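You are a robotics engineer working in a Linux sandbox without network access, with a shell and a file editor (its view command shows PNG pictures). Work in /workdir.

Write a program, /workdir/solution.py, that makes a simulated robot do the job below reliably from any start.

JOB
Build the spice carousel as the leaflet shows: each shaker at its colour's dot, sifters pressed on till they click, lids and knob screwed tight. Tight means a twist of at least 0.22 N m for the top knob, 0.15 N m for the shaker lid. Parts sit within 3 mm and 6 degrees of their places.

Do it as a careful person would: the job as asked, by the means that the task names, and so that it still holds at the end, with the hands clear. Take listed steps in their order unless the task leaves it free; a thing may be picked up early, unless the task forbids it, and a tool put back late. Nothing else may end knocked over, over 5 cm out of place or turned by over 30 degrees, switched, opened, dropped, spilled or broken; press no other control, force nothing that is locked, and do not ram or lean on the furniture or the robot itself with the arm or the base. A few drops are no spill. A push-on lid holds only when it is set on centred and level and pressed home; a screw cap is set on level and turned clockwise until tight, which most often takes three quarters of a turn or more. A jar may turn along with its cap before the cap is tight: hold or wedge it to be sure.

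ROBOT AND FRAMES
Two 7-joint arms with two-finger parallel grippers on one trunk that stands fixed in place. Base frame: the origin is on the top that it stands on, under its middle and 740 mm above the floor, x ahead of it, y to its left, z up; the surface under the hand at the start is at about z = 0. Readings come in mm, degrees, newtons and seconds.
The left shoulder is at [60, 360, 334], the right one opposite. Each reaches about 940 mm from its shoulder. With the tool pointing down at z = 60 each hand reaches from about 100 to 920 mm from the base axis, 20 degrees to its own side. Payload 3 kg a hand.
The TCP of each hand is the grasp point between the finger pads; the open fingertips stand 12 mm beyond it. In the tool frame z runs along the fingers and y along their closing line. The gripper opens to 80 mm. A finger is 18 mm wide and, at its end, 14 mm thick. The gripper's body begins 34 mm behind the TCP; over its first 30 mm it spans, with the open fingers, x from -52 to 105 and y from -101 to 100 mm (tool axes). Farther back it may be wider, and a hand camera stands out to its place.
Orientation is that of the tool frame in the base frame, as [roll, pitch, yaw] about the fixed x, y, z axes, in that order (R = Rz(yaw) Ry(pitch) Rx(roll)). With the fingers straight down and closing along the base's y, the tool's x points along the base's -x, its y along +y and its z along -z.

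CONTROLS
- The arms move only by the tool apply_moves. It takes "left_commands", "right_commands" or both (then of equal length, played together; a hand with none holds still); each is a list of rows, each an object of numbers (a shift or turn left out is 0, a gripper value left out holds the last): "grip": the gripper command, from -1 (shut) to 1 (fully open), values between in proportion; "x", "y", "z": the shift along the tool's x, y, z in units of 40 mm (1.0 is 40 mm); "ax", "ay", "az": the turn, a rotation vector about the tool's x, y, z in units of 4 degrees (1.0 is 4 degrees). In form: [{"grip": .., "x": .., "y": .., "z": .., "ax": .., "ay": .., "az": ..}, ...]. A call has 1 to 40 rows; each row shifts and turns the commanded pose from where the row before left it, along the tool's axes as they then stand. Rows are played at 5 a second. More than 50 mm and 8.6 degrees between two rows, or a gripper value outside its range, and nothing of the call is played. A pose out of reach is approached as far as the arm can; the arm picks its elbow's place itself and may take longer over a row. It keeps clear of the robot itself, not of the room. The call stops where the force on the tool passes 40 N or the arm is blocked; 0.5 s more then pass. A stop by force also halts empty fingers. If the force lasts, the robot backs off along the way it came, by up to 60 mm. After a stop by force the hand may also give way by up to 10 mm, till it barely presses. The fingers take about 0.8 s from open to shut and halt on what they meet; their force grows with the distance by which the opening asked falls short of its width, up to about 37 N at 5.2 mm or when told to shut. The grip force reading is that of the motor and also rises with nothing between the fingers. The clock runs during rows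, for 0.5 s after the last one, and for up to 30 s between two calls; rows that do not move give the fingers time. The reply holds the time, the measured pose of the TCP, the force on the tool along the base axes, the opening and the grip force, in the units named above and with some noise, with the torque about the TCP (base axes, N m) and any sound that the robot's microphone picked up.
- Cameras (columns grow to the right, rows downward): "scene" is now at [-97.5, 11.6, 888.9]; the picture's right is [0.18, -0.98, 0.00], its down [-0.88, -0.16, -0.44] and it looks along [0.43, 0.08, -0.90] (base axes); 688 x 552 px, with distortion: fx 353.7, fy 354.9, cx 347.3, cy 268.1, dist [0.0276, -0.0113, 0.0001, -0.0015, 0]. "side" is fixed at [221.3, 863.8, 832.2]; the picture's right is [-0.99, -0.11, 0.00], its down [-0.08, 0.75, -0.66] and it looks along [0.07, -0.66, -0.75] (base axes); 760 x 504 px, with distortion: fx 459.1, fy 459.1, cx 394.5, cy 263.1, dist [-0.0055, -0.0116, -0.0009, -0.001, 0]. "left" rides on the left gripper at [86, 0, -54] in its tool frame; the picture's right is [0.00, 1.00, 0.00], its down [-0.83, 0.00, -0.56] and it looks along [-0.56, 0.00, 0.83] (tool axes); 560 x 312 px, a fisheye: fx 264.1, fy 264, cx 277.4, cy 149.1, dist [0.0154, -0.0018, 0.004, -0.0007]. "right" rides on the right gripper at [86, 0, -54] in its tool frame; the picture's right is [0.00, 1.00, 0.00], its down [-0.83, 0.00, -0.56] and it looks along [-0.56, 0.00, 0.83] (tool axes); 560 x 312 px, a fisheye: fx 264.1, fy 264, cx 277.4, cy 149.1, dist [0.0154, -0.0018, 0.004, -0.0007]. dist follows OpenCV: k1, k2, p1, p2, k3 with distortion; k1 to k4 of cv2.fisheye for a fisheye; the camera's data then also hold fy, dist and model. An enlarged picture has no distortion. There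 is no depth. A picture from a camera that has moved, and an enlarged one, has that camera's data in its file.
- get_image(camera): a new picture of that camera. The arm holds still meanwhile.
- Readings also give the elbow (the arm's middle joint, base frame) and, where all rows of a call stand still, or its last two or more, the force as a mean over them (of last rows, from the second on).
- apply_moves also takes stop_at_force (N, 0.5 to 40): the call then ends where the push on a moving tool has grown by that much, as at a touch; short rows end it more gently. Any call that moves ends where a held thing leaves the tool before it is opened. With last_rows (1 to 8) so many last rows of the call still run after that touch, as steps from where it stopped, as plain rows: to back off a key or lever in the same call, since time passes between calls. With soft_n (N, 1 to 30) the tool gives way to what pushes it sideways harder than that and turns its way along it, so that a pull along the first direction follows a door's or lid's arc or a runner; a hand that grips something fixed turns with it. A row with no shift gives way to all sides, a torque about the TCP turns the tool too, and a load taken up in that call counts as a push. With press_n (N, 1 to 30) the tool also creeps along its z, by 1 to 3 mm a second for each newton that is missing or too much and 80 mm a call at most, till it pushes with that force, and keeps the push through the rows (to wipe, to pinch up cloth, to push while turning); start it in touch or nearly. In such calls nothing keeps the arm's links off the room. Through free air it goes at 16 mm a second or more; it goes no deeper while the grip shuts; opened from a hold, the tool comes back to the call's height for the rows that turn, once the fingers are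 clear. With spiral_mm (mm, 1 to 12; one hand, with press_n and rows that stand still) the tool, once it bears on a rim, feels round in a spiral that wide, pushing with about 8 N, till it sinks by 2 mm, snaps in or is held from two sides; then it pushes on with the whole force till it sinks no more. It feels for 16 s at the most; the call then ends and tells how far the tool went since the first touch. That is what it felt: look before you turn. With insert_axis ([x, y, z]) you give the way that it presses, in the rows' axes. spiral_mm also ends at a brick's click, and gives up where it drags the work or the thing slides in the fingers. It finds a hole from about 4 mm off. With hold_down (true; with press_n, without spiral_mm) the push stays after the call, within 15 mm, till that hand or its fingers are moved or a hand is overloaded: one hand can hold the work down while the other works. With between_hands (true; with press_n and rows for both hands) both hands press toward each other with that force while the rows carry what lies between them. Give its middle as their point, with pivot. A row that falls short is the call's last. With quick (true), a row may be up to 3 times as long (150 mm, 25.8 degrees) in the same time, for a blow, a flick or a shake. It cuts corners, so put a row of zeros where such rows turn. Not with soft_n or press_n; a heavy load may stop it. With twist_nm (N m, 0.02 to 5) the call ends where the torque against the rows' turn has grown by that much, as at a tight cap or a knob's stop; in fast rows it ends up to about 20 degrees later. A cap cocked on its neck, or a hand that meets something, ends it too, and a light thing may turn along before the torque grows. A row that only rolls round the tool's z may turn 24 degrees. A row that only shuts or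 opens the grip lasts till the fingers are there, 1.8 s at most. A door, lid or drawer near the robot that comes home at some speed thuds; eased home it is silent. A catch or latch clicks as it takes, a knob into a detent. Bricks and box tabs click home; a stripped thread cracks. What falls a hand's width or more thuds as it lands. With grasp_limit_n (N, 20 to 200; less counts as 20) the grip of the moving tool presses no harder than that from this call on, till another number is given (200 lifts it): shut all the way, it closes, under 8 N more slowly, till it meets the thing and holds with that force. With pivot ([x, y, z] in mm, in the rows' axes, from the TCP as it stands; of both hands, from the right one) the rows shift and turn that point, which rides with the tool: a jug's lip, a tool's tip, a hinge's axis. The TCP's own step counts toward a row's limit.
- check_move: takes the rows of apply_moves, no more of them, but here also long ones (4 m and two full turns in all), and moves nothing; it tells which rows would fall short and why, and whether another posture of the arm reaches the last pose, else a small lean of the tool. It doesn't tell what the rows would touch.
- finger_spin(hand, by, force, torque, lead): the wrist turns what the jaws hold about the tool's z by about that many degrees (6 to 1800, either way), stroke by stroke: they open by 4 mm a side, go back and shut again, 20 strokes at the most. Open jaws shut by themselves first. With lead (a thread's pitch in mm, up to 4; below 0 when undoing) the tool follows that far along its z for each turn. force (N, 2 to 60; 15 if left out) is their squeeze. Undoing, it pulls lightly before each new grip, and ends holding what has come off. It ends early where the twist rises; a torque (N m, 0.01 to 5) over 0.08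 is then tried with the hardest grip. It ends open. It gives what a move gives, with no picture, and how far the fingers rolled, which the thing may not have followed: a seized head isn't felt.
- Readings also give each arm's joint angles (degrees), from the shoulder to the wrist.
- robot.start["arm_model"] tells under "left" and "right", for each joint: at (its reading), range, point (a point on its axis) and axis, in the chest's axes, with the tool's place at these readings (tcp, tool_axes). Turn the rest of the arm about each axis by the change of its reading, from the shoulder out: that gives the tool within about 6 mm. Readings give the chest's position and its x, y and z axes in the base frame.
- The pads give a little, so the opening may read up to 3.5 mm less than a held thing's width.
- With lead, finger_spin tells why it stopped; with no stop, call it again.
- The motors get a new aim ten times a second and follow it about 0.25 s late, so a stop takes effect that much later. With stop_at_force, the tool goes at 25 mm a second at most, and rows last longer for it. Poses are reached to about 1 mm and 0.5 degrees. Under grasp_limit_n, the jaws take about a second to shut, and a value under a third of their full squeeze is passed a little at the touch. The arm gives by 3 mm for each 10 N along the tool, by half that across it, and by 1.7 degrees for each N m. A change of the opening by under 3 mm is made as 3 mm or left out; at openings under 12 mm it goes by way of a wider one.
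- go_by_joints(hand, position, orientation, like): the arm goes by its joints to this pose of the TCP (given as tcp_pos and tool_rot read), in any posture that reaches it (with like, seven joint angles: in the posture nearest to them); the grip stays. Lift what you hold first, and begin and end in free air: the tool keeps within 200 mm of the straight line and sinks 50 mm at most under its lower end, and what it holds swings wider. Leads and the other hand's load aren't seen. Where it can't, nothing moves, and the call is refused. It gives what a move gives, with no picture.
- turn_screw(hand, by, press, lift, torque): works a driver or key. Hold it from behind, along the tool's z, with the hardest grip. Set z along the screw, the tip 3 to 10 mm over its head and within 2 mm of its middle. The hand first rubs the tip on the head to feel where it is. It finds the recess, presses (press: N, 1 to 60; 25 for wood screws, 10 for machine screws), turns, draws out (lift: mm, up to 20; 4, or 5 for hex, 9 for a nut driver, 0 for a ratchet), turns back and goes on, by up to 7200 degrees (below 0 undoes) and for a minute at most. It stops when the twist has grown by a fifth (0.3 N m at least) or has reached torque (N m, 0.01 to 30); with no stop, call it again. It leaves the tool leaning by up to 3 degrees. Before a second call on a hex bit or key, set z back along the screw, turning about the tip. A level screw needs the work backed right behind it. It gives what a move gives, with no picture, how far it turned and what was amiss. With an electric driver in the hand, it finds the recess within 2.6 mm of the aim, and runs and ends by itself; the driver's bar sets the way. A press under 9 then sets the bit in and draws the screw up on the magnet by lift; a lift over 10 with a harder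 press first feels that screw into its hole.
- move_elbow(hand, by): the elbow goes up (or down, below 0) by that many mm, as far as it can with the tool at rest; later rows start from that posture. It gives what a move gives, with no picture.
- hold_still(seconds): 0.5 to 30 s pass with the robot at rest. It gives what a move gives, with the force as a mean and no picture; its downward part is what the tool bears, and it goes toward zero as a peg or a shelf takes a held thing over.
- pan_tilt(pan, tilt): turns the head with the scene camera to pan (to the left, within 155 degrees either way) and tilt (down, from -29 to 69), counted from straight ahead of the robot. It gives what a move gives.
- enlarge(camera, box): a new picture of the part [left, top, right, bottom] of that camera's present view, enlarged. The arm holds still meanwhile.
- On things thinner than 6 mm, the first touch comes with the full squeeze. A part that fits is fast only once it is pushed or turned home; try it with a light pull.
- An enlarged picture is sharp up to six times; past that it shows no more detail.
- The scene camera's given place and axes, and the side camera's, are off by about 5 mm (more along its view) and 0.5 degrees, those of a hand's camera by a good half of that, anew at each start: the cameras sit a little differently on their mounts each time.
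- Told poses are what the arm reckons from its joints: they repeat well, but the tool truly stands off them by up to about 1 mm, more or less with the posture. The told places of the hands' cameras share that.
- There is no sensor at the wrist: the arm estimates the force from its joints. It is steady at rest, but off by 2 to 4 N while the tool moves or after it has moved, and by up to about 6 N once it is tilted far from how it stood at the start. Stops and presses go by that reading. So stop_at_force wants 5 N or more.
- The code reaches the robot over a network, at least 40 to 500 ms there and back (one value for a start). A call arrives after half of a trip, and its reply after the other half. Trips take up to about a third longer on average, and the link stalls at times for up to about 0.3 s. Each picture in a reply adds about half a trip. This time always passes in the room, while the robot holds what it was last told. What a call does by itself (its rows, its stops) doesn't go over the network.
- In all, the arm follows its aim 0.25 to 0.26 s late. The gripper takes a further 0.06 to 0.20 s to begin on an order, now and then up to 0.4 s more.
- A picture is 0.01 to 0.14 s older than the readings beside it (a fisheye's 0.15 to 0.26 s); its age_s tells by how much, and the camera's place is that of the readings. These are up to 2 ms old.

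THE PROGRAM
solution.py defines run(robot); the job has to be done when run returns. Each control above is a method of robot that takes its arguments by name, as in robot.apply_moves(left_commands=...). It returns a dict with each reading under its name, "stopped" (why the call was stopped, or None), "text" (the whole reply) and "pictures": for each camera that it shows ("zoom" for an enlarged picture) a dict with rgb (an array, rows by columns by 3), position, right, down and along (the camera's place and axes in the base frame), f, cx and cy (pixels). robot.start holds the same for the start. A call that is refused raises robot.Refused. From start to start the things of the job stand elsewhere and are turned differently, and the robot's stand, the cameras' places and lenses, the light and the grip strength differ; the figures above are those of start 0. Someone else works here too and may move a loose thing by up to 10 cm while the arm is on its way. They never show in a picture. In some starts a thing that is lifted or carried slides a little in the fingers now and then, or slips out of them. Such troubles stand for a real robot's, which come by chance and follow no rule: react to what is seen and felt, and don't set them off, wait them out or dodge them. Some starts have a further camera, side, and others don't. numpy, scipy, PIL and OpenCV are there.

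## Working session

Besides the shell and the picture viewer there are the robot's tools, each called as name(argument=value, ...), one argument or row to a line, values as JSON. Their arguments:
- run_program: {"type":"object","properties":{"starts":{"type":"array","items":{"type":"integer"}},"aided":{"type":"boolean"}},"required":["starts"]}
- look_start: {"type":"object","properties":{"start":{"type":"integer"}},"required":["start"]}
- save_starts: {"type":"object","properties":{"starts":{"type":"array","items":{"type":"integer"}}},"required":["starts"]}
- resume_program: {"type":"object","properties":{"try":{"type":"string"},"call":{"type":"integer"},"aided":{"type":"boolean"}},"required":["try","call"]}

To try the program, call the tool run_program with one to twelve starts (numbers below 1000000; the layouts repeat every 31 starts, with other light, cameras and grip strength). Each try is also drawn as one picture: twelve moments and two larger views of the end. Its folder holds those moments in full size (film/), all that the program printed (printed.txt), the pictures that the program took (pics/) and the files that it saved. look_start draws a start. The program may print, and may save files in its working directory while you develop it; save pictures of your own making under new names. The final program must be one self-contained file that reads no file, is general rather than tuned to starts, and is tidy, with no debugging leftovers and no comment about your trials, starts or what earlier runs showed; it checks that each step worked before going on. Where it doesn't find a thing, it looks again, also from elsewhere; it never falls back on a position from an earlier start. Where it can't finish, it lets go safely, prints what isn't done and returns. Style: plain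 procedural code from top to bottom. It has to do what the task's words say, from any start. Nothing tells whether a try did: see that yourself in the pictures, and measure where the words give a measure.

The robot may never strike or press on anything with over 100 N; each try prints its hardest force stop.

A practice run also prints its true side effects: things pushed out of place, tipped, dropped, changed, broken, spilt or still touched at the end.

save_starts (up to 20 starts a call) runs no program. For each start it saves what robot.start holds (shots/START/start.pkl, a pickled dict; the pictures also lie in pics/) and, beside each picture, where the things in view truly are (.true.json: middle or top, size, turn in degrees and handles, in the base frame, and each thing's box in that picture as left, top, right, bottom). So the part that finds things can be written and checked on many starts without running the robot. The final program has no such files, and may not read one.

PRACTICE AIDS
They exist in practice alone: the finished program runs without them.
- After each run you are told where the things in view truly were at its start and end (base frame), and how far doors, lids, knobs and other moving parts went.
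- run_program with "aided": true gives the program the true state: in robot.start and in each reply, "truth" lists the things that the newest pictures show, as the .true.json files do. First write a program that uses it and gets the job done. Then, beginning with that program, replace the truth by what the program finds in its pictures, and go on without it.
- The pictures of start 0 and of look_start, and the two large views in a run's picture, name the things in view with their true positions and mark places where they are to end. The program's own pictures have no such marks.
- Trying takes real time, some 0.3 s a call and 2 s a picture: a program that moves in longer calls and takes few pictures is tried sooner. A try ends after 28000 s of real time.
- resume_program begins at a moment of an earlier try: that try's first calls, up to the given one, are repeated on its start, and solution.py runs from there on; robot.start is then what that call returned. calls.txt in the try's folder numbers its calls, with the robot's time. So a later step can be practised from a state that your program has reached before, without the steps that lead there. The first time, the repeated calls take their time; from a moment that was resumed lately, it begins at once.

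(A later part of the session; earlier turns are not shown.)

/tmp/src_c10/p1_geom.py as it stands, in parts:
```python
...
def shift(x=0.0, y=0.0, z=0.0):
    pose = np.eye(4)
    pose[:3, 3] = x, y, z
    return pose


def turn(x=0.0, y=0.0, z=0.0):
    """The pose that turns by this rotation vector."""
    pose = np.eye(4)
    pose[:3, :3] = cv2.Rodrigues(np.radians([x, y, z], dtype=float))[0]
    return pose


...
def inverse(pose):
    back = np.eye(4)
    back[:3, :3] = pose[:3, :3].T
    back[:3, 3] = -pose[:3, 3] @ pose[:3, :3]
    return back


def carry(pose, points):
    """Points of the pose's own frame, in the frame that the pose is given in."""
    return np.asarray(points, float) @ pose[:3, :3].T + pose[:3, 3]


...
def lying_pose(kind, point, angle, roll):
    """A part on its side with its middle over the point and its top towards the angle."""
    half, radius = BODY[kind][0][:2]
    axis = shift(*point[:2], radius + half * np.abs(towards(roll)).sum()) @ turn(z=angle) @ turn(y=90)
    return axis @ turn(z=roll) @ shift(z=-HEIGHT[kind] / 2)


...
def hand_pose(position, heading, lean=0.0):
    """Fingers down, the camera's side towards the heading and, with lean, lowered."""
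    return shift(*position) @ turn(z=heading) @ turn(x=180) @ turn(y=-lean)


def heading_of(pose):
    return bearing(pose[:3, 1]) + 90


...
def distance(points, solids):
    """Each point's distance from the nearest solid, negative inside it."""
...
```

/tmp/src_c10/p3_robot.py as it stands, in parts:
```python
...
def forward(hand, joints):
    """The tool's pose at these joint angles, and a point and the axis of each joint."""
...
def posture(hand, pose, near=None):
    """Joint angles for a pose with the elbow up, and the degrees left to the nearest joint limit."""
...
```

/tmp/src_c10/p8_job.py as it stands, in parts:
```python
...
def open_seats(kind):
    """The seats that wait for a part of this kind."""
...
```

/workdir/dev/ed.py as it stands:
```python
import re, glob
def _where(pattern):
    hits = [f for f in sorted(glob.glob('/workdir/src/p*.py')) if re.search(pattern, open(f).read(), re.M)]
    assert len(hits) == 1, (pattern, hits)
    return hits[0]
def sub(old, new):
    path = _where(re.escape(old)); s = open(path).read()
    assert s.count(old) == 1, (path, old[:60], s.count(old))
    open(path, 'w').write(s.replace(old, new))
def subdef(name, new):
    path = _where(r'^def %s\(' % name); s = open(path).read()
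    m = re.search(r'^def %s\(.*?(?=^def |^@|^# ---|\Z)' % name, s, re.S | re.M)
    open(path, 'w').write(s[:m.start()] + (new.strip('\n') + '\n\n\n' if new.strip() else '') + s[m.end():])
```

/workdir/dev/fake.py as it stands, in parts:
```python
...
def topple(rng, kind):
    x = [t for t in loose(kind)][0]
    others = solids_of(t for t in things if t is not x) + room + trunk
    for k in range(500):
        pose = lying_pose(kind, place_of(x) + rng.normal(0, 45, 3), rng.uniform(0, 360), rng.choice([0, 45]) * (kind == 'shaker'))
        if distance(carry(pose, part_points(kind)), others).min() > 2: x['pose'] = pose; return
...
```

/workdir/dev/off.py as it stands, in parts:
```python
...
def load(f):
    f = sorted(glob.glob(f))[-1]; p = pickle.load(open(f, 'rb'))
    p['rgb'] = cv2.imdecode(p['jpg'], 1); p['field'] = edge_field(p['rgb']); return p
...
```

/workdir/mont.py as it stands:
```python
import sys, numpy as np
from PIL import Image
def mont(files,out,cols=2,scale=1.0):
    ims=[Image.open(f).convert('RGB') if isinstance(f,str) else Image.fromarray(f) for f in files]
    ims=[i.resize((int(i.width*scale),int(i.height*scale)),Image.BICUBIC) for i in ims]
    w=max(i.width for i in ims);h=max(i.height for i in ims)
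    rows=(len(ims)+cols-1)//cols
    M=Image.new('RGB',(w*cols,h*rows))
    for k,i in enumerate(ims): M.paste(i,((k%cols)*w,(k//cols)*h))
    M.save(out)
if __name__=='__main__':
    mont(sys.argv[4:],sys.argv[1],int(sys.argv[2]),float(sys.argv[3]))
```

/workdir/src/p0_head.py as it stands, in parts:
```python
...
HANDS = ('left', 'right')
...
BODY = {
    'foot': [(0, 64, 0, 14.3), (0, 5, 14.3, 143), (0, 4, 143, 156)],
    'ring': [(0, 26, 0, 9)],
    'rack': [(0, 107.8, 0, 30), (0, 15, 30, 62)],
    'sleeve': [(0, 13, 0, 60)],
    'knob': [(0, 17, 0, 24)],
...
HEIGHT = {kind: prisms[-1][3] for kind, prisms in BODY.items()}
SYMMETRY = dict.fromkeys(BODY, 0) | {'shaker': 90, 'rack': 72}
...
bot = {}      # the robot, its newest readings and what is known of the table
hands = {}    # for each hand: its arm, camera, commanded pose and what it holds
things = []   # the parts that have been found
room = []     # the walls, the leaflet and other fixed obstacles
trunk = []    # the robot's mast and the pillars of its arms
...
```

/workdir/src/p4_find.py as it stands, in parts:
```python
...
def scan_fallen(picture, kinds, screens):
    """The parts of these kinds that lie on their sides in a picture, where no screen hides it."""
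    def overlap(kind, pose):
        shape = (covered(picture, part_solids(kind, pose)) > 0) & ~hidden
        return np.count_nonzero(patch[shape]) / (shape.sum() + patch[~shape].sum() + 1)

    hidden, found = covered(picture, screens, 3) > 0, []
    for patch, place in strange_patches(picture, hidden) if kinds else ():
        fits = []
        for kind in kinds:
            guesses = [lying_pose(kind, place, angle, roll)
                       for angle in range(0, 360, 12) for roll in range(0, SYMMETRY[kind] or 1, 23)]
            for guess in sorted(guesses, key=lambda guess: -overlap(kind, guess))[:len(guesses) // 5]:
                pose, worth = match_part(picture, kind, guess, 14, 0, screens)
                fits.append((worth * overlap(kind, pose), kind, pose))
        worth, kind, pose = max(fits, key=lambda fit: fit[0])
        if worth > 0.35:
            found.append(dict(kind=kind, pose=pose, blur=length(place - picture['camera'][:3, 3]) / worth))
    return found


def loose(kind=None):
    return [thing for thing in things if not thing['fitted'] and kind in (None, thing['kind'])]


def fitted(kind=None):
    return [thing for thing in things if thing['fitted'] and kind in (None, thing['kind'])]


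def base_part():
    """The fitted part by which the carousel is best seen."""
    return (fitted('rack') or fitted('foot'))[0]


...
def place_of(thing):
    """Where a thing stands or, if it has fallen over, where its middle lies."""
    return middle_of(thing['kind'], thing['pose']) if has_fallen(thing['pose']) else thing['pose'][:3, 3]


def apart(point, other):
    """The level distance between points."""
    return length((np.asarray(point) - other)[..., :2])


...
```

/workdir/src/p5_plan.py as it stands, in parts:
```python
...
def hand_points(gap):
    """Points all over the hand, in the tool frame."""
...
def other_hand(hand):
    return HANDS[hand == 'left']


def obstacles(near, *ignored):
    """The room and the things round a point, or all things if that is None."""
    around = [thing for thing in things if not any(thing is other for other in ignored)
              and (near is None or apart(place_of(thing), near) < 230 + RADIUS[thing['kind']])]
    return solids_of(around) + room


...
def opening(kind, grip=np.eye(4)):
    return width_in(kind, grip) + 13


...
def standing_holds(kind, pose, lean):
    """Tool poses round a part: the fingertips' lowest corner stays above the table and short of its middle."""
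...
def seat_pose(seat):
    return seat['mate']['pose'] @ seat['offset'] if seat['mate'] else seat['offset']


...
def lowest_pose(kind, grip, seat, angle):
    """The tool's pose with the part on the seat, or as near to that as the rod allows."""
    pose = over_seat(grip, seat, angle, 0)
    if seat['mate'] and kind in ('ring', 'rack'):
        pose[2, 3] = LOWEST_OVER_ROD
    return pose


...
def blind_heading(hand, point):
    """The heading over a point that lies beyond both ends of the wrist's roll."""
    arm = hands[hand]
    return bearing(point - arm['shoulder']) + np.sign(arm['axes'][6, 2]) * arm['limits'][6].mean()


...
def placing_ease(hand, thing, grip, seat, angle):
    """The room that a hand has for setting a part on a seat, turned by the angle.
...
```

View /workdir/v/a.png

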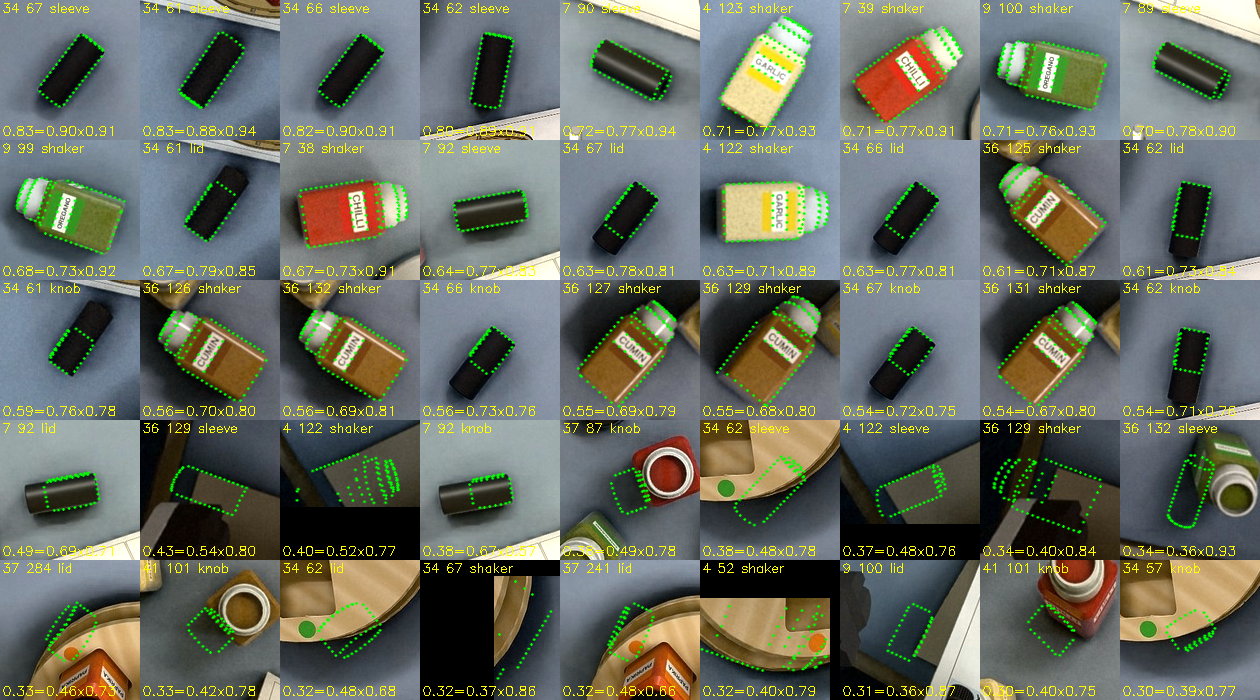

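```bash
cd /workdir && python3 - <<'F'
exec(open('/workdir/dev/ed.py').read())
subdef('lying_pose','''def lying_pose(kind, point, angle):
    """A part on its side with its middle over the point and its top towards the angle."""
    return shift(*point[:2], sum(BODY[kind][0][:2])) @ turn(z=angle) @ turn(y=90) @ shift(z=-HEIGHT[kind] / 2)
''')
sub("""            guesses = [lying_pose(kind, place, angle, roll)
                       for angle in range(0, 360, 12) for roll in range(0, SYMMETRY[kind] or 1, 23)]
            for guess in sorted(guesses, key=lambda guess: -overlap(kind, guess))[:len(guesses) // 5]:
""","""            guesses = [lying_pose(kind, place, angle) for angle in range(0, 360, 8)]
            for guess in sorted(guesses, key=lambda guess: -overlap(kind, guess))[:16]:
""")
sub("        if worth > 0.35:\n            found.append","        if worth > 0.46:\n            found.append")
F
sed -i "s/, rng.choice(\[0, 45\]) \* (kind == 'shaker'))/)/" dev/fake.py
ls runs/036_start37/state_c1*.pkl | head -3; cat > /tmp/seat3.py <<'F'
exec(open('/workdir/dev/off.py').read())
def restore(f):
    t,h,r,b,d,start,tr=pickle.load(open(f,'rb'))
    things[:]=t; hands.update(h); room[:]=r; trunk[:]=tr; bot.update(b); bot['barred']=[]
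if __name__=='__main__':
    restore(sys.argv[1])
    thing=loose('lid')[0]
    for seat in open_seats('lid'):
        print(seat_pose(seat)[:3,3],place_of(base_part()))
        for hand in HANDS:
            for lean in (0,6,12,20,28,35,42,50):
                grip=inverse(standing_holds('lid',thing['pose'],lean)[0])@thing['pose']
                row={}
                for a in range(0,360,10):
                    row[int(round(heading_of(lowest_pose('lid',grip,seat,a))%360/10))%36]=placing_ease(hand,thing,grip,seat,a)
                print('%5s %2d'%(hand,lean),' '.join('%d:%.0f'%(k*10,row[k]) for k in sorted(row) if row[k]>-1.5 and row[k]!=0))
F
OMP_NUM_THREADS=1 python3 /tmp/seat3.py runs/036_start37/state_c1040.pkl
```

```text
runs/036_start37/state_c1040.pkl
runs/036_start37/state_c1703.pkl
[314.12 166.08  93.87] [360.74 120.1   23.3 ]
 left  0 0:2 100:3 170:0 180:2 350:3
 left  6 90:-1 100:-1 200:-0 300:1 330:-1 340:3 350:3
 left 12 100:-0 190:-1 290:-0 300:-1 310:-0 320:-0 330:-0 340:2
 left 20 80:0
 left 28 70:2 80:2 100:-1
 left 35 70:5 80:3 100:-0 130:6 160:-1 250:-1
 left 42 60:2 70:5 80:1 130:3 190:-0
 left 50 60:1 70:1 80:-0 190:-0 200:-0
right  0 0:2 130:-1 170:-0 180:2 280:4 290:5 350:8
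right  6 90:1 140:1 150:-0 170:2 180:7 280:-1 290:5 300:1 310:-1 330:-1 340:3 350:3
right 12 90:6 100:1 150:5 160:3 170:5 180:7 190:3 290:-1 300:-0 310:-0 320:-0 330:-0 340:2
right 20 80:5 90:5 100:7 160:3 170:9 180:6 190:5 200:2
right 28 70:2 80:4 90:3 100:5 180:4 190:3 200:5 210:-1
right 35 70:5 80:3 90:2 100:4 110:-1 210:1 230:-1
right 42 60:2 70:5 80:1 90:1 100:2 250:-0
right 50 60:1 70:1 80:-0 90:1
```

```bash
cd /workdir && cat > /tmp/seat4.py <<'F'
import sys; a=sys.argv; __name__='x'
exec(open('/tmp/seat3.py').read())
restore(a[1]); thing=loose('lid')[0]; seat=open_seats('lid')[0]; goal=seat_pose(seat)[:3,3]
beneath=[p for p in fitted() if apart(place_of(p),goal)<10]; solids=obstacles(goal,thing,*beneath); pts=hand_points(opening('lid'))
print(hands['right']['limits'], blind_heading('right',goal), blind_heading('right',place_of(base_part())))
for hand,leans in(('right',(12,20,28)),('left',(12,))):
  for lean in leans:
    for h in range(70,220,10):
        pose=hand_pose(goal+[0,0,22],h,lean); j,sp=posture(hand,pose)
        P,bones,_=forward(hand,j); arm=np.vstack([np.linspace(bones[3],bones[4],6),carry(P,[0,0,-215])])
        spots,radii=np.vstack([arm,carry(P,pts)]),np.r_[np.full(7,62),np.zeros(len(pts))]
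        print(hand,lean,h,'spare %.0f world %.1f own %.0f'%(sp,np.min(distance(spots,solids)-radii),np.min(distance(spots,trunk+hands[other_hand(hand)]['parked'])-radii)),j.round()) if lean!=28 else None
F
OMP_NUM_THREADS=1 python3 /tmp/seat4.py runs/036_start37/state_c1040.pkl | cut -c1-120
```

```text
[[-164.  164.]
 [ -99.   99.]
 [-164.  164.]
 [   6.  174.]
 [-164.  164.]
 [ -33.  179.]
 [-209.  119.]] 109.20410616732492 102.924487649035
right 12 70 spare 24 world -4.6 own 74 [  64.   29.    0.  110.   -1.   53. -185.]
right 12 80 spare 17 world 0.2 own 65 [  65.   29.    0.  110.   -4.   53. -192.]
right 12 90 spare 9 world 7.5 own 60 [  65.   29.    0.  111.   -6.   52. -200.]
right 12 100 spare 1 world 6.4 own 58 [  66.   28.    0.  111.   -9.   51. -208.]
right 12 110 spare -7 world 3.2 own 60 [  66.   28.    0.  113.  -11.   49. -216.]
right 12 120 spare -15 world 3.9 own 66 [  66.   27.    0.  114.  -13.   47. -224.]
right 12 130 spare -9 world 6.1 own 76 [ 66.  27.   0. 115. -15.  45. 128.]
right 12 140 spare -1 world 6.1 own 78 [ 66.  26.   0. 117. -17.  42. 120.]
right 12 150 spare 8 world 4.2 own 78 [ 66.  25.   0. 118. -19.  39. 111.]
right 12 160 spare 16 world 3.3 own 79 [ 66.  25.   0. 120. -20.  36. 103.]
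right 12 170 spare 25 world 6.3 own 81 [ 66.  24.   0. 121. -21.  33.  94.]
right 12 180 spare 35 world 7.6 own 85 [ 65.  24.   0. 123. -22.  30.  84.]
right 12 190 spare 42 world 0.5 own 82 [ 65.  23.   0. 124. -22.  27.  74.]
right 12 200 spare 43 world -4.2 own 77 [ 64.  23.   0. 125. -21.  24.  63.]
right 12 210 spare 43 world -8.7 own 77 [ 64.  23.   0. 127. -18.  22.  51.]
right 20 70 spare 25 world 0.1 own 68 [  65.   33.    0.  102.   -2.   65. -184.]
right 20 80 spare 18 world 6.1 own 55 [  66.   33.    0.  102.   -5.   64. -191.]
right 20 90 spare 11 world 5.8 own 45 [  66.   32.    0.  103.   -9.   63. -198.]
right 20 100 spare 4 world 8.6 own 41 [  67.   32.    0.  105.  -12.   61. -205.]
right 20 110 spare -3 world 9.5 own 40 [  68.   31.    0.  107.  -16.   58. -212.]
right 20 120 spare -10 world 11.2 own 44 [  68.   30.    0.  109.  -19.   55. -219.]
right 20 130 spare -15 world 15.4 own 52 [ 68.  29.   0. 111. -22.  52. 134.]
right 20 140 spare -8 world 15.3 own 49 [ 68.  27.   0. 114. -26.  48. 127.]
right 20 150 spare -1 world 10.6 own 49 [ 68.  26.   0. 116. -29.  44. 120.]
right 20 160 spare 6 world 8.8 own 51 [ 68.  25.   0. 119. -32.  40. 113.]
right 20 170 spare 13 world 8.6 own 55 [ 67.  24.   0. 121. -35.  35. 106.]
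right 20 180 spare 20 world 6.0 own 61 [ 66.  23.   0. 123. -38.  30.  99.]
right 20 190 spare 28 world 6.2 own 69 [ 65.  23.   0. 125. -40.  26.  91.]
right 20 200 spare 37 world 0.1 own 74 [ 64.  23.   0. 127. -42.  21.  82.]
right 20 210 spare 44 world -10.1 own 76 [ 62.  22.   0. 128. -41.  16.  71.]
left 12 70 spare 4 world -4.4 own 22 [  39.   -9.    0.  170.   38.   19. -106.]
left 12 80 spare 3 world 0.2 own 19 [ 41.  -9.   0. 171.  41.  16. -98.]
left 12 90 spare 2 world 7.4 own 16 [ 42.  -9.   0. 172.  43.  13. -90.]
left 12 100 spare 2 world 6.3 own 13 [ 44.  -9.   0. 172.  45.  10. -81.]
left 12 110 spare 1 world 3.3 own 10 [ 45.  -9.   0. 173.  46.   7. -70.]
left 12 120 spare -0 world 4.2 own 7 [ 46.  -9.   0. 174.  43.   4. -57.]
left 12 130 spare -1 world 6.1 own 1 [ 46.  -9.   0. 175.  34.   2. -39.]
left 12 140 spare -3 world 6.1 own -5 [ 40.  -9.   0. 177.   9.  -0.  -9.]
left 12 150 spare -2 world 4.2 own -2 [ 31.  -9.   0. 176. -24.   0.  25.]
left 12 160 spare -1 world 3.4 own 4 [ 28.  -9.   0. 175. -39.   3.  47.]
left 12 170 spare 0 world 6.3 own 9 [ 29.  -9.   0. 174. -45.   5.  63.]
left 12 180 spare 1 world 7.6 own 12 [ 30.  -9.   0. 173. -46.   8.  75.]
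left 12 190 spare 2 world 0.5 own 15 [ 32.  -9.   0. 172. -45.  11.  85.]
left 12 200 spare 3 world -4.2 own 17 [ 33.  -9.   0. 171. -42.  14.  94.]
left 12 210 spare 3 world -8.8 own 21 [ 35.  -9.   0. 171. -39.  17. 102.]
```

```bash
cd /workdir && ls && wc -l src/* && cat dev/mk && cat dev/build.py
```

```text
dev
mont.py
pics
runs
shots
solution.py
src
start0
v
  105 src/p0_head.py
  150 src/p1_geom.py
  189 src/p2_vision.py
  185 src/p3_robot.py
  310 src/p4_find.py
  365 src/p5_plan.py
  279 src/p6_look.py
  284 src/p7_work.py
  244 src/p8_job.py
 2111 total
#!/bin/bash
# mk [run call]: builds the logging version, optionally resuming from a checkpoint
cd /workdir; python3 dev/build.py dev/debug.py
if [ -n "$1" ]; then f=$(ls /workdir/runs/$1*/state_c$(printf %04d $2).pkl); sed -i "s#^RESUME = None#RESUME = '$f'#" solution.py; echo $f; fi
if [ -n "$3" ]; then sed -i "s#^STEPS = 999#STEPS = $3#" solution.py; fi
#!/usr/bin/env python3
"""build.py [extra files...]: concatenates src/p*.py (+ extras) into solution.py"""
import glob, sys
parts = sorted(glob.glob('/workdir/src/p*.py')) + sys.argv[1:]
text = ''.join(open(f).read() for f in parts).rstrip('\n') + '\n'
compile(text, 'solution.py', 'exec')
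open('/workdir/solution.py', 'w').write(text)
print(len(text.splitlines()), 'lines')
```

```bash
cd /workdir && cat src/p0_head.py src/p1_geom.py src/p2_vision.py
```

```text
"""Builds the spice carousel: foot, glide ring, rack, sleeve, knob, shakers, sifters, lids.

Lengths are mm and angles degrees. A pose is a 4 x 4 matrix in the base frame; a part's own
frame lies in the middle of its underside.
"""
import functools
import itertools

import cv2
import numpy as np
from scipy import ndimage
from scipy.optimize import least_squares
from scipy.spatial.transform import Rotation

HANDS = ('left', 'right')

# Each part as upright prisms: (half the straight side, corner radius, bottom, top).
BODY = {
    'foot': [(0, 64, 0, 14.3), (0, 5, 14.3, 143), (0, 4, 143, 156)],
    'ring': [(0, 26, 0, 9)],
    'rack': [(0, 107.8, 0, 30), (0, 15, 30, 62)],
    'sleeve': [(0, 13, 0, 60)],
    'knob': [(0, 17, 0, 24)],
    'shaker': [(15.5, 6.5, 0, 58), (0, 18, 58, 75.5), (0, 15, 75.5, 83)],
    'sifter': [(0, 18, 0, 10)],
    'lid': [(0, 21.8, 0, 24.8)],
}
# Round edges that show in pictures: (radius, height).
RIMS = {
    'foot': [(63.3, 12.9), (61.5, 14.3), (63.7, 1)],
    'ring': [(26, 8.1), (25.1, 9), (5.3, 8.1), (6.1, 9), (26, 0.7)],
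    'rack': [(107.8, 30), (14.9, 61.3), (14.1, 62.1), (5.5, 61.3), (6.3, 62.1)],
    'sleeve': [(13, 59.2), (12.1, 60), (5.5, 59.2), (6.3, 60), (13, 0.7)],
    'knob': [(17, 22.8), (15.7, 24.1), (17, 0.8)],
    'shaker': [(14.9, 82.3), (14.2, 83.1), (12.5, 83.1), (18, 74.7), (16.8, 75.8), (18, 63.2)],
    'sifter': [(18, 8.7), (16.8, 10), (18, 0.5), (2, 10)],
    'lid': [(21.6, 23.9), (20.5, 24.8), (21.8, 0.5)],
}
# Colours on circles round a part's axis: (radius, height, brightness, warmth) against the table's.
# Large parts come first, as a piece of one may look like a small one. A third circle needs the exact place.
LOOKS = {
    'rack': [(40, 30, (0.6, 2.6), (0.45, 1.3))],
    'foot': [(45, 14.3, (0.6, 2.0), (0.1, 0.45))],
    'shaker': [(6, 76, (0.2, 2.4), (0.45, 4)), (16, 75, (0.6, 3.5), (0.05, 1.2))],
    'ring': [(18, 9, (1.25, 3.5), (0.1, 0.45)), (9, 9, (1.25, 3.5), (0.1, 0.45)), (23, 9, (1.25, 3.5), (0.1, 0.45))],
    'sifter': [(5, 10, (1.25, 3.5), (0.1, 0.45)), (14.5, 10, (1.25, 3.5), (0.1, 0.45)), (0.3, 10, (0, 1.1), (-4, 4))],
    'knob': [(10, 24, (0.45, 2.6), (0, 0.5)), (5, 24, (0.45, 2.6), (0, 0.5)), (0.3, 24, (0.65, 3), (-0.1, 0.5))],
    'lid': [(14, 24.8, (0, 1.3), (0.05, 0.5)), (18.5, 24.8, (0, 1.1), (0.05, 0.5))],
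    'sleeve': [(9.5, 60, (0, 1.3), (0.05, 0.5)), (2.5, 60, (0, 0.5), (-4, 4))],
}
RADIUS = {kind: 1.414 * prisms[0][0] + prisms[0][1] for kind, prisms in BODY.items()}
HEIGHT = {kind: prisms[-1][3] for kind, prisms in BODY.items()}
SYMMETRY = dict.fromkeys(BODY, 0) | {'shaker': 90, 'rack': 72}
# The spices' colours: of a label's bands against its white, and of a dot against the rack's wood.
BANDS = {'paprika': (0.93, 0.5, 0.05), 'oregano': (0.18, 0.6, 0.12), 'garlic': (0.93, 0.81, 0.05),
         'chilli': (0.75, 0.13, 0.08), 'cumin': (0.44, 0.27, 0.08)}
DOTS = {'paprika': (1.11, 0.71, 0.2), 'oregano': (0.29, 0.82, 0.33), 'garlic': (1.15, 1.11, 0.18),
        'chilli': (0.93, 0.29, 0.33), 'cumin': (0.56, 0.42, 0.26)}
COUNT = dict.fromkeys(BODY, 1) | {'shaker': 5, 'sifter': 5, 'lid': 5}

# Where the fingers take each part: (height, width).
GRIP = {'foot': (128, 10), 'ring': (13.5, 51), 'rack': (58, 29.5), 'sleeve': (54, 25), 'knob': (16, 33.5),
        'shaker': (76, 35.5), 'sifter': (14.5, 35.5), 'lid': (22, 43)}
# The parts that can come to lie on their sides, and how far along them the fingers then take them.
LYING_GRIP = {'shaker': 78.5, 'sleeve': 54, 'lid': 29, 'knob': 28.5}
# The leaflet's steps in their order. For each part: the one that bears it, the height of its seat
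# on that, how far above the seat it first meets something, how far above it may be let go, and the
# leans that suit the hand. For threads: pitch, length in degrees, twist to apply, longest stroke.
SLIGHT, OUTWARDS = (0, -12, 12, -25, 25), (12, 20, 28)
ANY_LEAN, RIGHTING = SLIGHT + (-35, 31, -45, 45, -50), (25, 31, -45, -50, 12, -35)
FIT = {
    'ring': dict(on='foot', seat=14.3, meets=142, rests=122, leans=SLIGHT),
    'rack': dict(on='foot', seat=23.3, meets=133, rests=50, leans=SLIGHT),
    'sleeve': dict(on='rack', seat=62, meets=71, rests=0, leans=SLIGHT),
    'knob': dict(on='sleeve', seat=60, meets=11.5, rests=8, leans=(0, 12),
                 pitch=1.25, thread=2160, torque=0.38, stroke=240),
    'shaker': dict(on='rack', seat=6, meets=24, rests=0, leans=OUTWARDS),
    'sifter': dict(on='shaker', seat=75.5, meets=7.5, rests=3, leans=OUTWARDS),
    'lid': dict(on='sifter', seat=-11, meets=21, rests=4.4, leans=OUTWARDS,
                pitch=2.5, thread=540, torque=0.28, stroke=100),
}
POCKET_RADIUS, DOT_RADIUS = 66.1, 98.4
SHOULDER = 63.2                              # of a shaker, below its neck
LEAFLET_SLOPE = 61
ELBOW_ROOM = 115                             # round a part, within which others may hinder the hand
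WRIST_GIVE, ARM_GIVE = 1.7, 0.3              # degrees for each N m, mm for each N
LOWEST_OVER_ROD = 125.5                      # of the TCP, with the palm clear of the rod's tip
PATIENCE = 1500                              # seconds, after which a step is not tried anew
TABLE_X, TABLE_Y = (-40, 820), (-700, 900)   # where parts are looked for
PARK = {'left': ((290, 700, 400), 240), 'right': ((430, -330, 400), 180)}

# The hand camera's nominal place in the tool frame.
CAMERA_PLACE, CAMERA_TURN = (86.4, 0, -54.35), (-34.25, 0, 90.08)

bot = {}      # the robot, its newest readings and what is known of the table
hands = {}    # for each hand: its arm, camera, commanded pose and what it holds
things = []   # the parts that have been found
room = []     # the walls, the leaflet and other fixed obstacles
trunk = []    # the robot's mast and the pillars of its arms


class Setback(Exception):
    """A step has not worked and has to be tried anew."""


# ---------------------------------------------------------------- geometry

def shift(x=0.0, y=0.0, z=0.0):
    pose = np.eye(4)
    pose[:3, 3] = x, y, z
    return pose


def turn(x=0.0, y=0.0, z=0.0):
    """The pose that turns by this rotation vector."""
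    pose = np.eye(4)
    pose[:3, :3] = cv2.Rodrigues(np.radians([x, y, z], dtype=float))[0]
    return pose


def pose_of(position, angles):
    pose = shift(*position)
    pose[:3, :3] = Rotation.from_euler('xyz', angles, degrees=True).as_matrix()
    return pose


def inverse(pose):
    back = np.eye(4)
    back[:3, :3] = pose[:3, :3].T
    back[:3, 3] = -pose[:3, 3] @ pose[:3, :3]
    return back


def carry(pose, points):
    """Points of the pose's own frame, in the frame that the pose is given in."""
    return np.asarray(points, float) @ pose[:3, :3].T + pose[:3, 3]


def rotation_vector(pose):
    return Rotation.from_matrix(pose[:3, :3]).as_rotvec(degrees=True)


def length(vectors):
    return np.sqrt(np.sum(np.square(vectors), axis=-1))


def unit(vectors):
    return vectors / (length(vectors)[..., None] + 1e-12)


def wrap(angle, period=360):
    return (angle + period / 2) % period - period / 2


def bearing(vector):
    return np.degrees(np.arctan2(vector[1], vector[0]))


def towards(angle):
    """Level unit vectors with these bearings."""
    angle = np.radians(angle)
    return np.stack([np.cos(angle), np.sin(angle), 0 * angle], -1)


def tilt_of(pose):
    return np.degrees(np.arccos(np.clip(pose[2, 2], -1, 1)))


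def has_fallen(pose):
    return tilt_of(pose) > 45


def upright(pose):
    return shift(*pose[:3, 3]) @ turn(z=bearing(pose[:3, 0]))


def middle_of(kind, pose):
    return carry(pose, [0, 0, HEIGHT[kind] / 2])


def lying_pose(kind, point, angle):
    """A part on its side with its middle over the point and its top towards the angle."""
    return shift(*point[:2], sum(BODY[kind][0][:2])) @ turn(z=angle) @ turn(y=90) @ shift(z=-HEIGHT[kind] / 2)


def spun(pose, centre, angle):
    """The pose, turned about the vertical through a point."""
    return shift(*centre[:2]) @ turn(z=angle) @ shift(-centre[0], -centre[1]) @ pose


def hand_pose(position, heading, lean=0.0):
    """Fingers down, the camera's side towards the heading and, with lean, lowered."""
    return shift(*position) @ turn(z=heading) @ turn(x=180) @ turn(y=-lean)


def heading_of(pose):
    return bearing(pose[:3, 1]) + 90


def lean_of(pose):
    return np.degrees(np.arctan2(-pose[2, 0], -pose[2, 2]))


def solid(pose, low, high, radius=0.0):
    """A box between two corners, its upright edges rounded outwards by the radius."""
    low, high = np.array(low, float), np.array(high, float)
    return inverse(pose @ shift(*(low + high) / 2)), np.abs(high - low) / 2, radius


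def part_solids(kind, pose):
    return [solid(pose, (-half, -half, bottom), (half, half, top), radius)
            for half, radius, bottom, top in BODY[kind]]


def distance(points, solids):
    """Each point's distance from the nearest solid, negative inside it."""
    nearest = np.full(np.shape(points)[:-1], 1e3)
    for into, half, radius in solids:
        out = np.abs(carry(into, points)) - half
        x, y, z = out[..., 0], out[..., 1], out[..., 2]
        side = np.hypot(np.maximum(x, 0), np.maximum(y, 0)) + np.minimum(np.maximum(x, y), 0) - radius
        away = np.hypot(np.maximum(side, 0), np.maximum(z, 0)) + np.minimum(np.maximum(side, z), 0)
        nearest = np.minimum(nearest, away)
    return nearest


def hand_boxes(gap):
    """The fingers, palm, cable box, camera and wrist as pairs of corners in the tool frame."""
    boxes = [((-23, -101, -46), (23, 101, -34)), ((-30, -101, -105), (30, 101, -46)),
             ((-52, -17, -82), (-30, 17, -45)), ((74, -17, -82), (104, 17, -52)),
             ((88, -17, -52), (96, 17, -50)), ((30, -10, -98), (82, 10, -68)),
             ((-46, -92, -200), (46, 46, -105))]
    for side in (-1, 1):
        for thick, back, front in ((14, 0, 12), (19, -12, 0), (26, -34, -12)):
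            boxes.append(((-9.5, side * gap / 2, back), (9.5, side * (gap / 2 + thick), front)))
    return boxes


def hand_solids(pose, gap):
    return [solid(pose, low, high) for low, high in hand_boxes(gap)]


def outline(half, radius, count):
    """Points and tangents round a square with rounded corners, or round a circle."""
    normal = towards((np.arange(count) + 0.5) * 360 / count)
    points, tangents = radius * normal + half * np.sign(normal), np.cross([0, 0, 1], normal)
    if half:
        sides = towards(np.arange(4) * 90.0).repeat(count, 0)
        along = np.cross([0, 0, 1], sides)
        steps = np.tile(np.linspace(-half, half, count), 4)[:, None]
        points = np.vstack([points, (half + radius) * sides + steps * along])
        tangents = np.vstack([tangents, along])
    return points, tangents


# ---------------------------------------------------------------- measuring in pictures

def project(picture, points):
    seen = carry(inverse(picture['camera']), points)
    return seen[..., :2] / np.maximum(seen[..., 2:], 1.0) * picture['f'] + picture['centre']


def sample(image, pixels):
    """The image's values at these pixels; zero outside."""
    flat = pixels.reshape(-1, 2).astype(np.float32)
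    count = len(flat)
    flat = np.resize(flat, (count // 1000 + 1, 1000, 2))
    values = cv2.remap(image, flat, None, cv2.INTER_LINEAR)
    return values.reshape(flat.shape[0] * 1000, -1)[:count].reshape(pixels.shape[:-1] + image.shape[2:])


def inside(picture, pixels, border=3):
    size = np.array(picture['rgb'].shape[1::-1])
    return np.all((pixels > border) & (pixels < size - 1 - border), axis=-1)


def edge_field(rgb):
    """Edge strength with its direction as a doubled angle, so that either contrast counts alike."""
    smooth = cv2.GaussianBlur(np.sqrt(rgb.astype(np.float32) + 4), (0, 0), 1.0)
    across, down = cv2.Sobel(smooth, -1, 1, 0) / 8, cv2.Sobel(smooth, -1, 0, 1) / 8
    field = np.dstack([(across ** 2 - down ** 2).sum(2), (2 * across * down).sum(2)])
    return field / (np.sqrt(length(field))[..., None] + 1e-6)


def levelled(field):
    """The field with strong and faint edges brought near to each other."""
    return field / (length(field)[..., None] + 0.15)


def doubled(normals):
    return np.stack([normals[..., 0] ** 2 - normals[..., 1] ** 2, 2 * normals[..., 0] * normals[..., 1]], -1)


def visible(picture, points, solids):
    """Which points lie in the picture with nothing between them and the camera."""
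    way = picture['camera'][:3, 3] - points
    reach = np.minimum(1.2 * 1.19 ** np.arange(29), length(way)[:, None] - 30)
    along = points[:, None] + unit(way)[:, None] * reach[..., None]
    return inside(picture, project(picture, points)) & (distance(along, solids).min(1) > -0.45)


def part_edges(kind, eye):
    """Points and tangents of a part's edges as seen from the eye, all in its own frame."""
    pieces = []
    for radius, height in RIMS[kind]:
        points, tangents = outline(0, radius, int(np.clip(4 * radius, 12, 120)))
        pieces.append((points + [0, 0, height], tangents))
    for half, radius, bottom, top in BODY[kind]:
        if top - bottom > 11 and kind != 'rack':
            heights = np.linspace(bottom + 2, top - 2, int(min(top - bottom, 60) / 1.5))[:, None]
            for *corner, side in itertools.product({-half, half}, {-half, half}, [0], (-1, 1)):
                way = (eye - corner)[:2]
                graze = towards(bearing(way) + side * np.degrees(np.arccos(radius / max(length(way), radius))))
                if length(way) > 1.5 * radius and np.all(graze * corner >= 0):
                    pieces.append((corner + radius * graze + heights * [0, 0, 1], 0 * heights + [0, 0, 1]))
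    if kind == 'shaker':
        for height in (1.0, 58):
            points, tangents = outline(15.5, 6.5, 16)
            pieces.append((points + [0, 0, height], tangents))
        for height in (38, 48.7):
            points, tangents = outline(14, 8, 16)
            pieces.append((points[16:] + [0, 0, height], tangents[16:]))
    if kind == 'rack':
        for pocket in range(5):
            for (points, tangents), radius in ((outline(18.2, 5, 14), POCKET_RADIUS), (outline(0, 6.3, 12), DOT_RADIUS)):
                place = turn(z=72 * pocket) @ shift(radius, 0, 30)
                pieces.append((carry(place, points), tangents @ place[:3, :3].T))
    return np.vstack([piece[0] for piece in pieces]), np.vstack([piece[1] for piece in pieces])


def edges_in_view(picture, kind, pose, others=()):
    """The edges that nothing hides, without the pieces of rims that are seen end on."""
    eye = carry(inverse(pose), picture['camera'][:3, 3])
    points, tangents = part_edges(kind, eye)
    shown = visible(picture, carry(pose, points), part_solids(kind, pose) + picture['hand'] + list(others))
    shown &= np.abs(np.sum(tangents * unit(eye - points) * [1, 1, 0], 1)) < 0.85
    return points[shown], tangents[shown]


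def image_edges(picture, pose, points, tangents):
    """Pixels and image normals of edge points."""
    pixels = project(picture, carry(pose, points))
    along = unit(project(picture, carry(pose, points + 0.05 * tangents)) - pixels)
    return pixels, along[:, ::-1] * [1, -1]


def agreement(picture, pose, edges):
    """From 0 to 1: how much of the edges shows where the pose has it."""
    if len(edges[0]) < 12:
        return 0.0
    pixels, normals = image_edges(picture, pose, *edges)
    field = sample(levelled(picture['field']), pixels)
    return float(np.mean(np.sum(field * doubled(normals), -1)))


def coarse_match(picture, edges, poses, axes, reach):
    """The best of the poses, each slid up to reach along the two axes, and its worth."""
    centre = carry(poses[0], edges[0].mean(0))
    scale = picture['f'] / length(centre - picture['camera'][:3, 3])
    step = max(reach / 14, 1.5 / scale)
    blurred = cv2.GaussianBlur(levelled(picture['field']), (0, 0), 0.5 * step * scale)
    steps = np.arange(-np.ceil(reach / step), np.ceil(reach / step) + 1) * step
    slides = np.array([pair for pair in itertools.product(steps, steps) if length(pair) <= reach + step]) @ axes
    points, tangents = (values[::len(values) // 250 + 1] for values in edges)
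    best = (-1, poses[0])
    for pose in poses:
        normals = image_edges(picture, pose, points, tangents)[1]
        pixels = project(picture, carry(pose, points) + slides[:, None])
        worth = np.sum(sample(blurred, pixels) * doubled(normals), -1).mean(1)
        if worth.max() > best[0]:
            best = (worth.max(), shift(*slides[worth.argmax()]) @ pose)
    return best[1], step


def nudged(pose, middle, change):
    """The pose shifted by the first three values and turned about the middle by the last three."""
    return shift(*(middle + change[:3])) @ turn(*change[3:]) @ shift(*-middle) @ pose


def refine(views, pose, freedom, start=1.0):
    """Draws the pose onto the edges of (picture, edges) pairs.

    Each row of freedom is a shift and turn by which the pose may plausibly be wrong;
    start is how far from their places the edges are first looked for.
    """
    middle = carry(pose, np.vstack([edges[0] for _, edges in views]).mean(0))
    freedom = np.array(freedom, float)
    amount = np.zeros(len(freedom))
    taps = np.linspace(-2.5, 2.5, 21)
    for width in np.r_[np.geomspace(start, 0.12, 9), 0.12, 0.12, 0.12]:
        normal_matrix, pull = np.eye(len(amount)), -amount
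        for picture, edges in views:
            now = nudged(pose, middle, amount @ freedom)
            pixels, normals = image_edges(picture, now, *edges)
            slopes = np.stack([np.sum((project(picture, carry(nudged(now, middle, 0.01 * row), edges[0])) - pixels)
                                      * normals, -1) / 0.01 for row in freedom], 1)
            spread = max(1.3, width * picture['f'] / length(middle - picture['camera'][:3, 3]))
            field = sample(picture['field'], pixels[:, None] + spread * taps[:, None] * normals[:, None])
            strength = np.maximum(2 * np.sum(field * doubled(normals)[:, None], -1) - length(field), 0)
            weights = strength ** 2 * np.exp(-taps ** 2 / 2)
            offsets = spread * (weights @ taps) / (weights.sum(1) + 1e-9)
            trust = weights.max(1) / (weights.max(1) + 0.12 ** 2) / (2 * spread) ** 2
            normal_matrix = normal_matrix + slopes.T @ (trust[:, None] * slopes)
            pull = pull + slopes.T @ (trust * offsets) * 1.4
        amount = amount + np.linalg.solve(normal_matrix, pull)
    return nudged(pose, middle, amount @ freedom)


def resting_freedom(kind, pose):
    """The ways in which a part that rests on something level may be off."""
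    rows = [[10, 0, 0, 0, 0, 0], [0, 10, 0, 0, 0, 0], [0, 0, 1, 0, 0, 0]]
    if SYMMETRY[kind]:
        rows.append([0, 0, 0, *10 * pose[:3, 2]])
    if has_fallen(pose):
        rows.append([0, 0, 0, 0, 0, 10])
    return rows


def match_part(picture, kind, guess, reach, swing=0, others=(), riders=()):
    """A resting part's pose within reach and swing of the guess, and how well it agrees.

    The other solids hide it from where they are; the riders move along with it.
    """
    def edges_at(pose):
        moved = [(into @ guess @ inverse(pose), half, radius) for into, half, radius in riders]
        return edges_in_view(picture, kind, pose, [*others, *moved])

    pose, edges = guess, edges_at(guess)
    for _ in range(3):
        if len(edges[0]) < 12:
            return guess, 0.0
        turns = np.linspace(-swing, swing, 2 * int(swing / max(reach / 8, 1.5) + 0.99) + 1)
        poses = [pose @ turn(z=angle) for angle in turns]
        pose, step = coarse_match(picture, edges, poses, np.eye(3)[:2], reach)
        edges = edges_at(pose)
        if reach < 6:
            break
        reach, swing = 2 * step, min(swing, 6)
    if len(edges[0]) < 12:
        return guess, 0.0
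    pose = refine([(picture, edges)], pose, resting_freedom(kind, guess), max(step, 0.5))
    return pose, agreement(picture, pose, edges)
```

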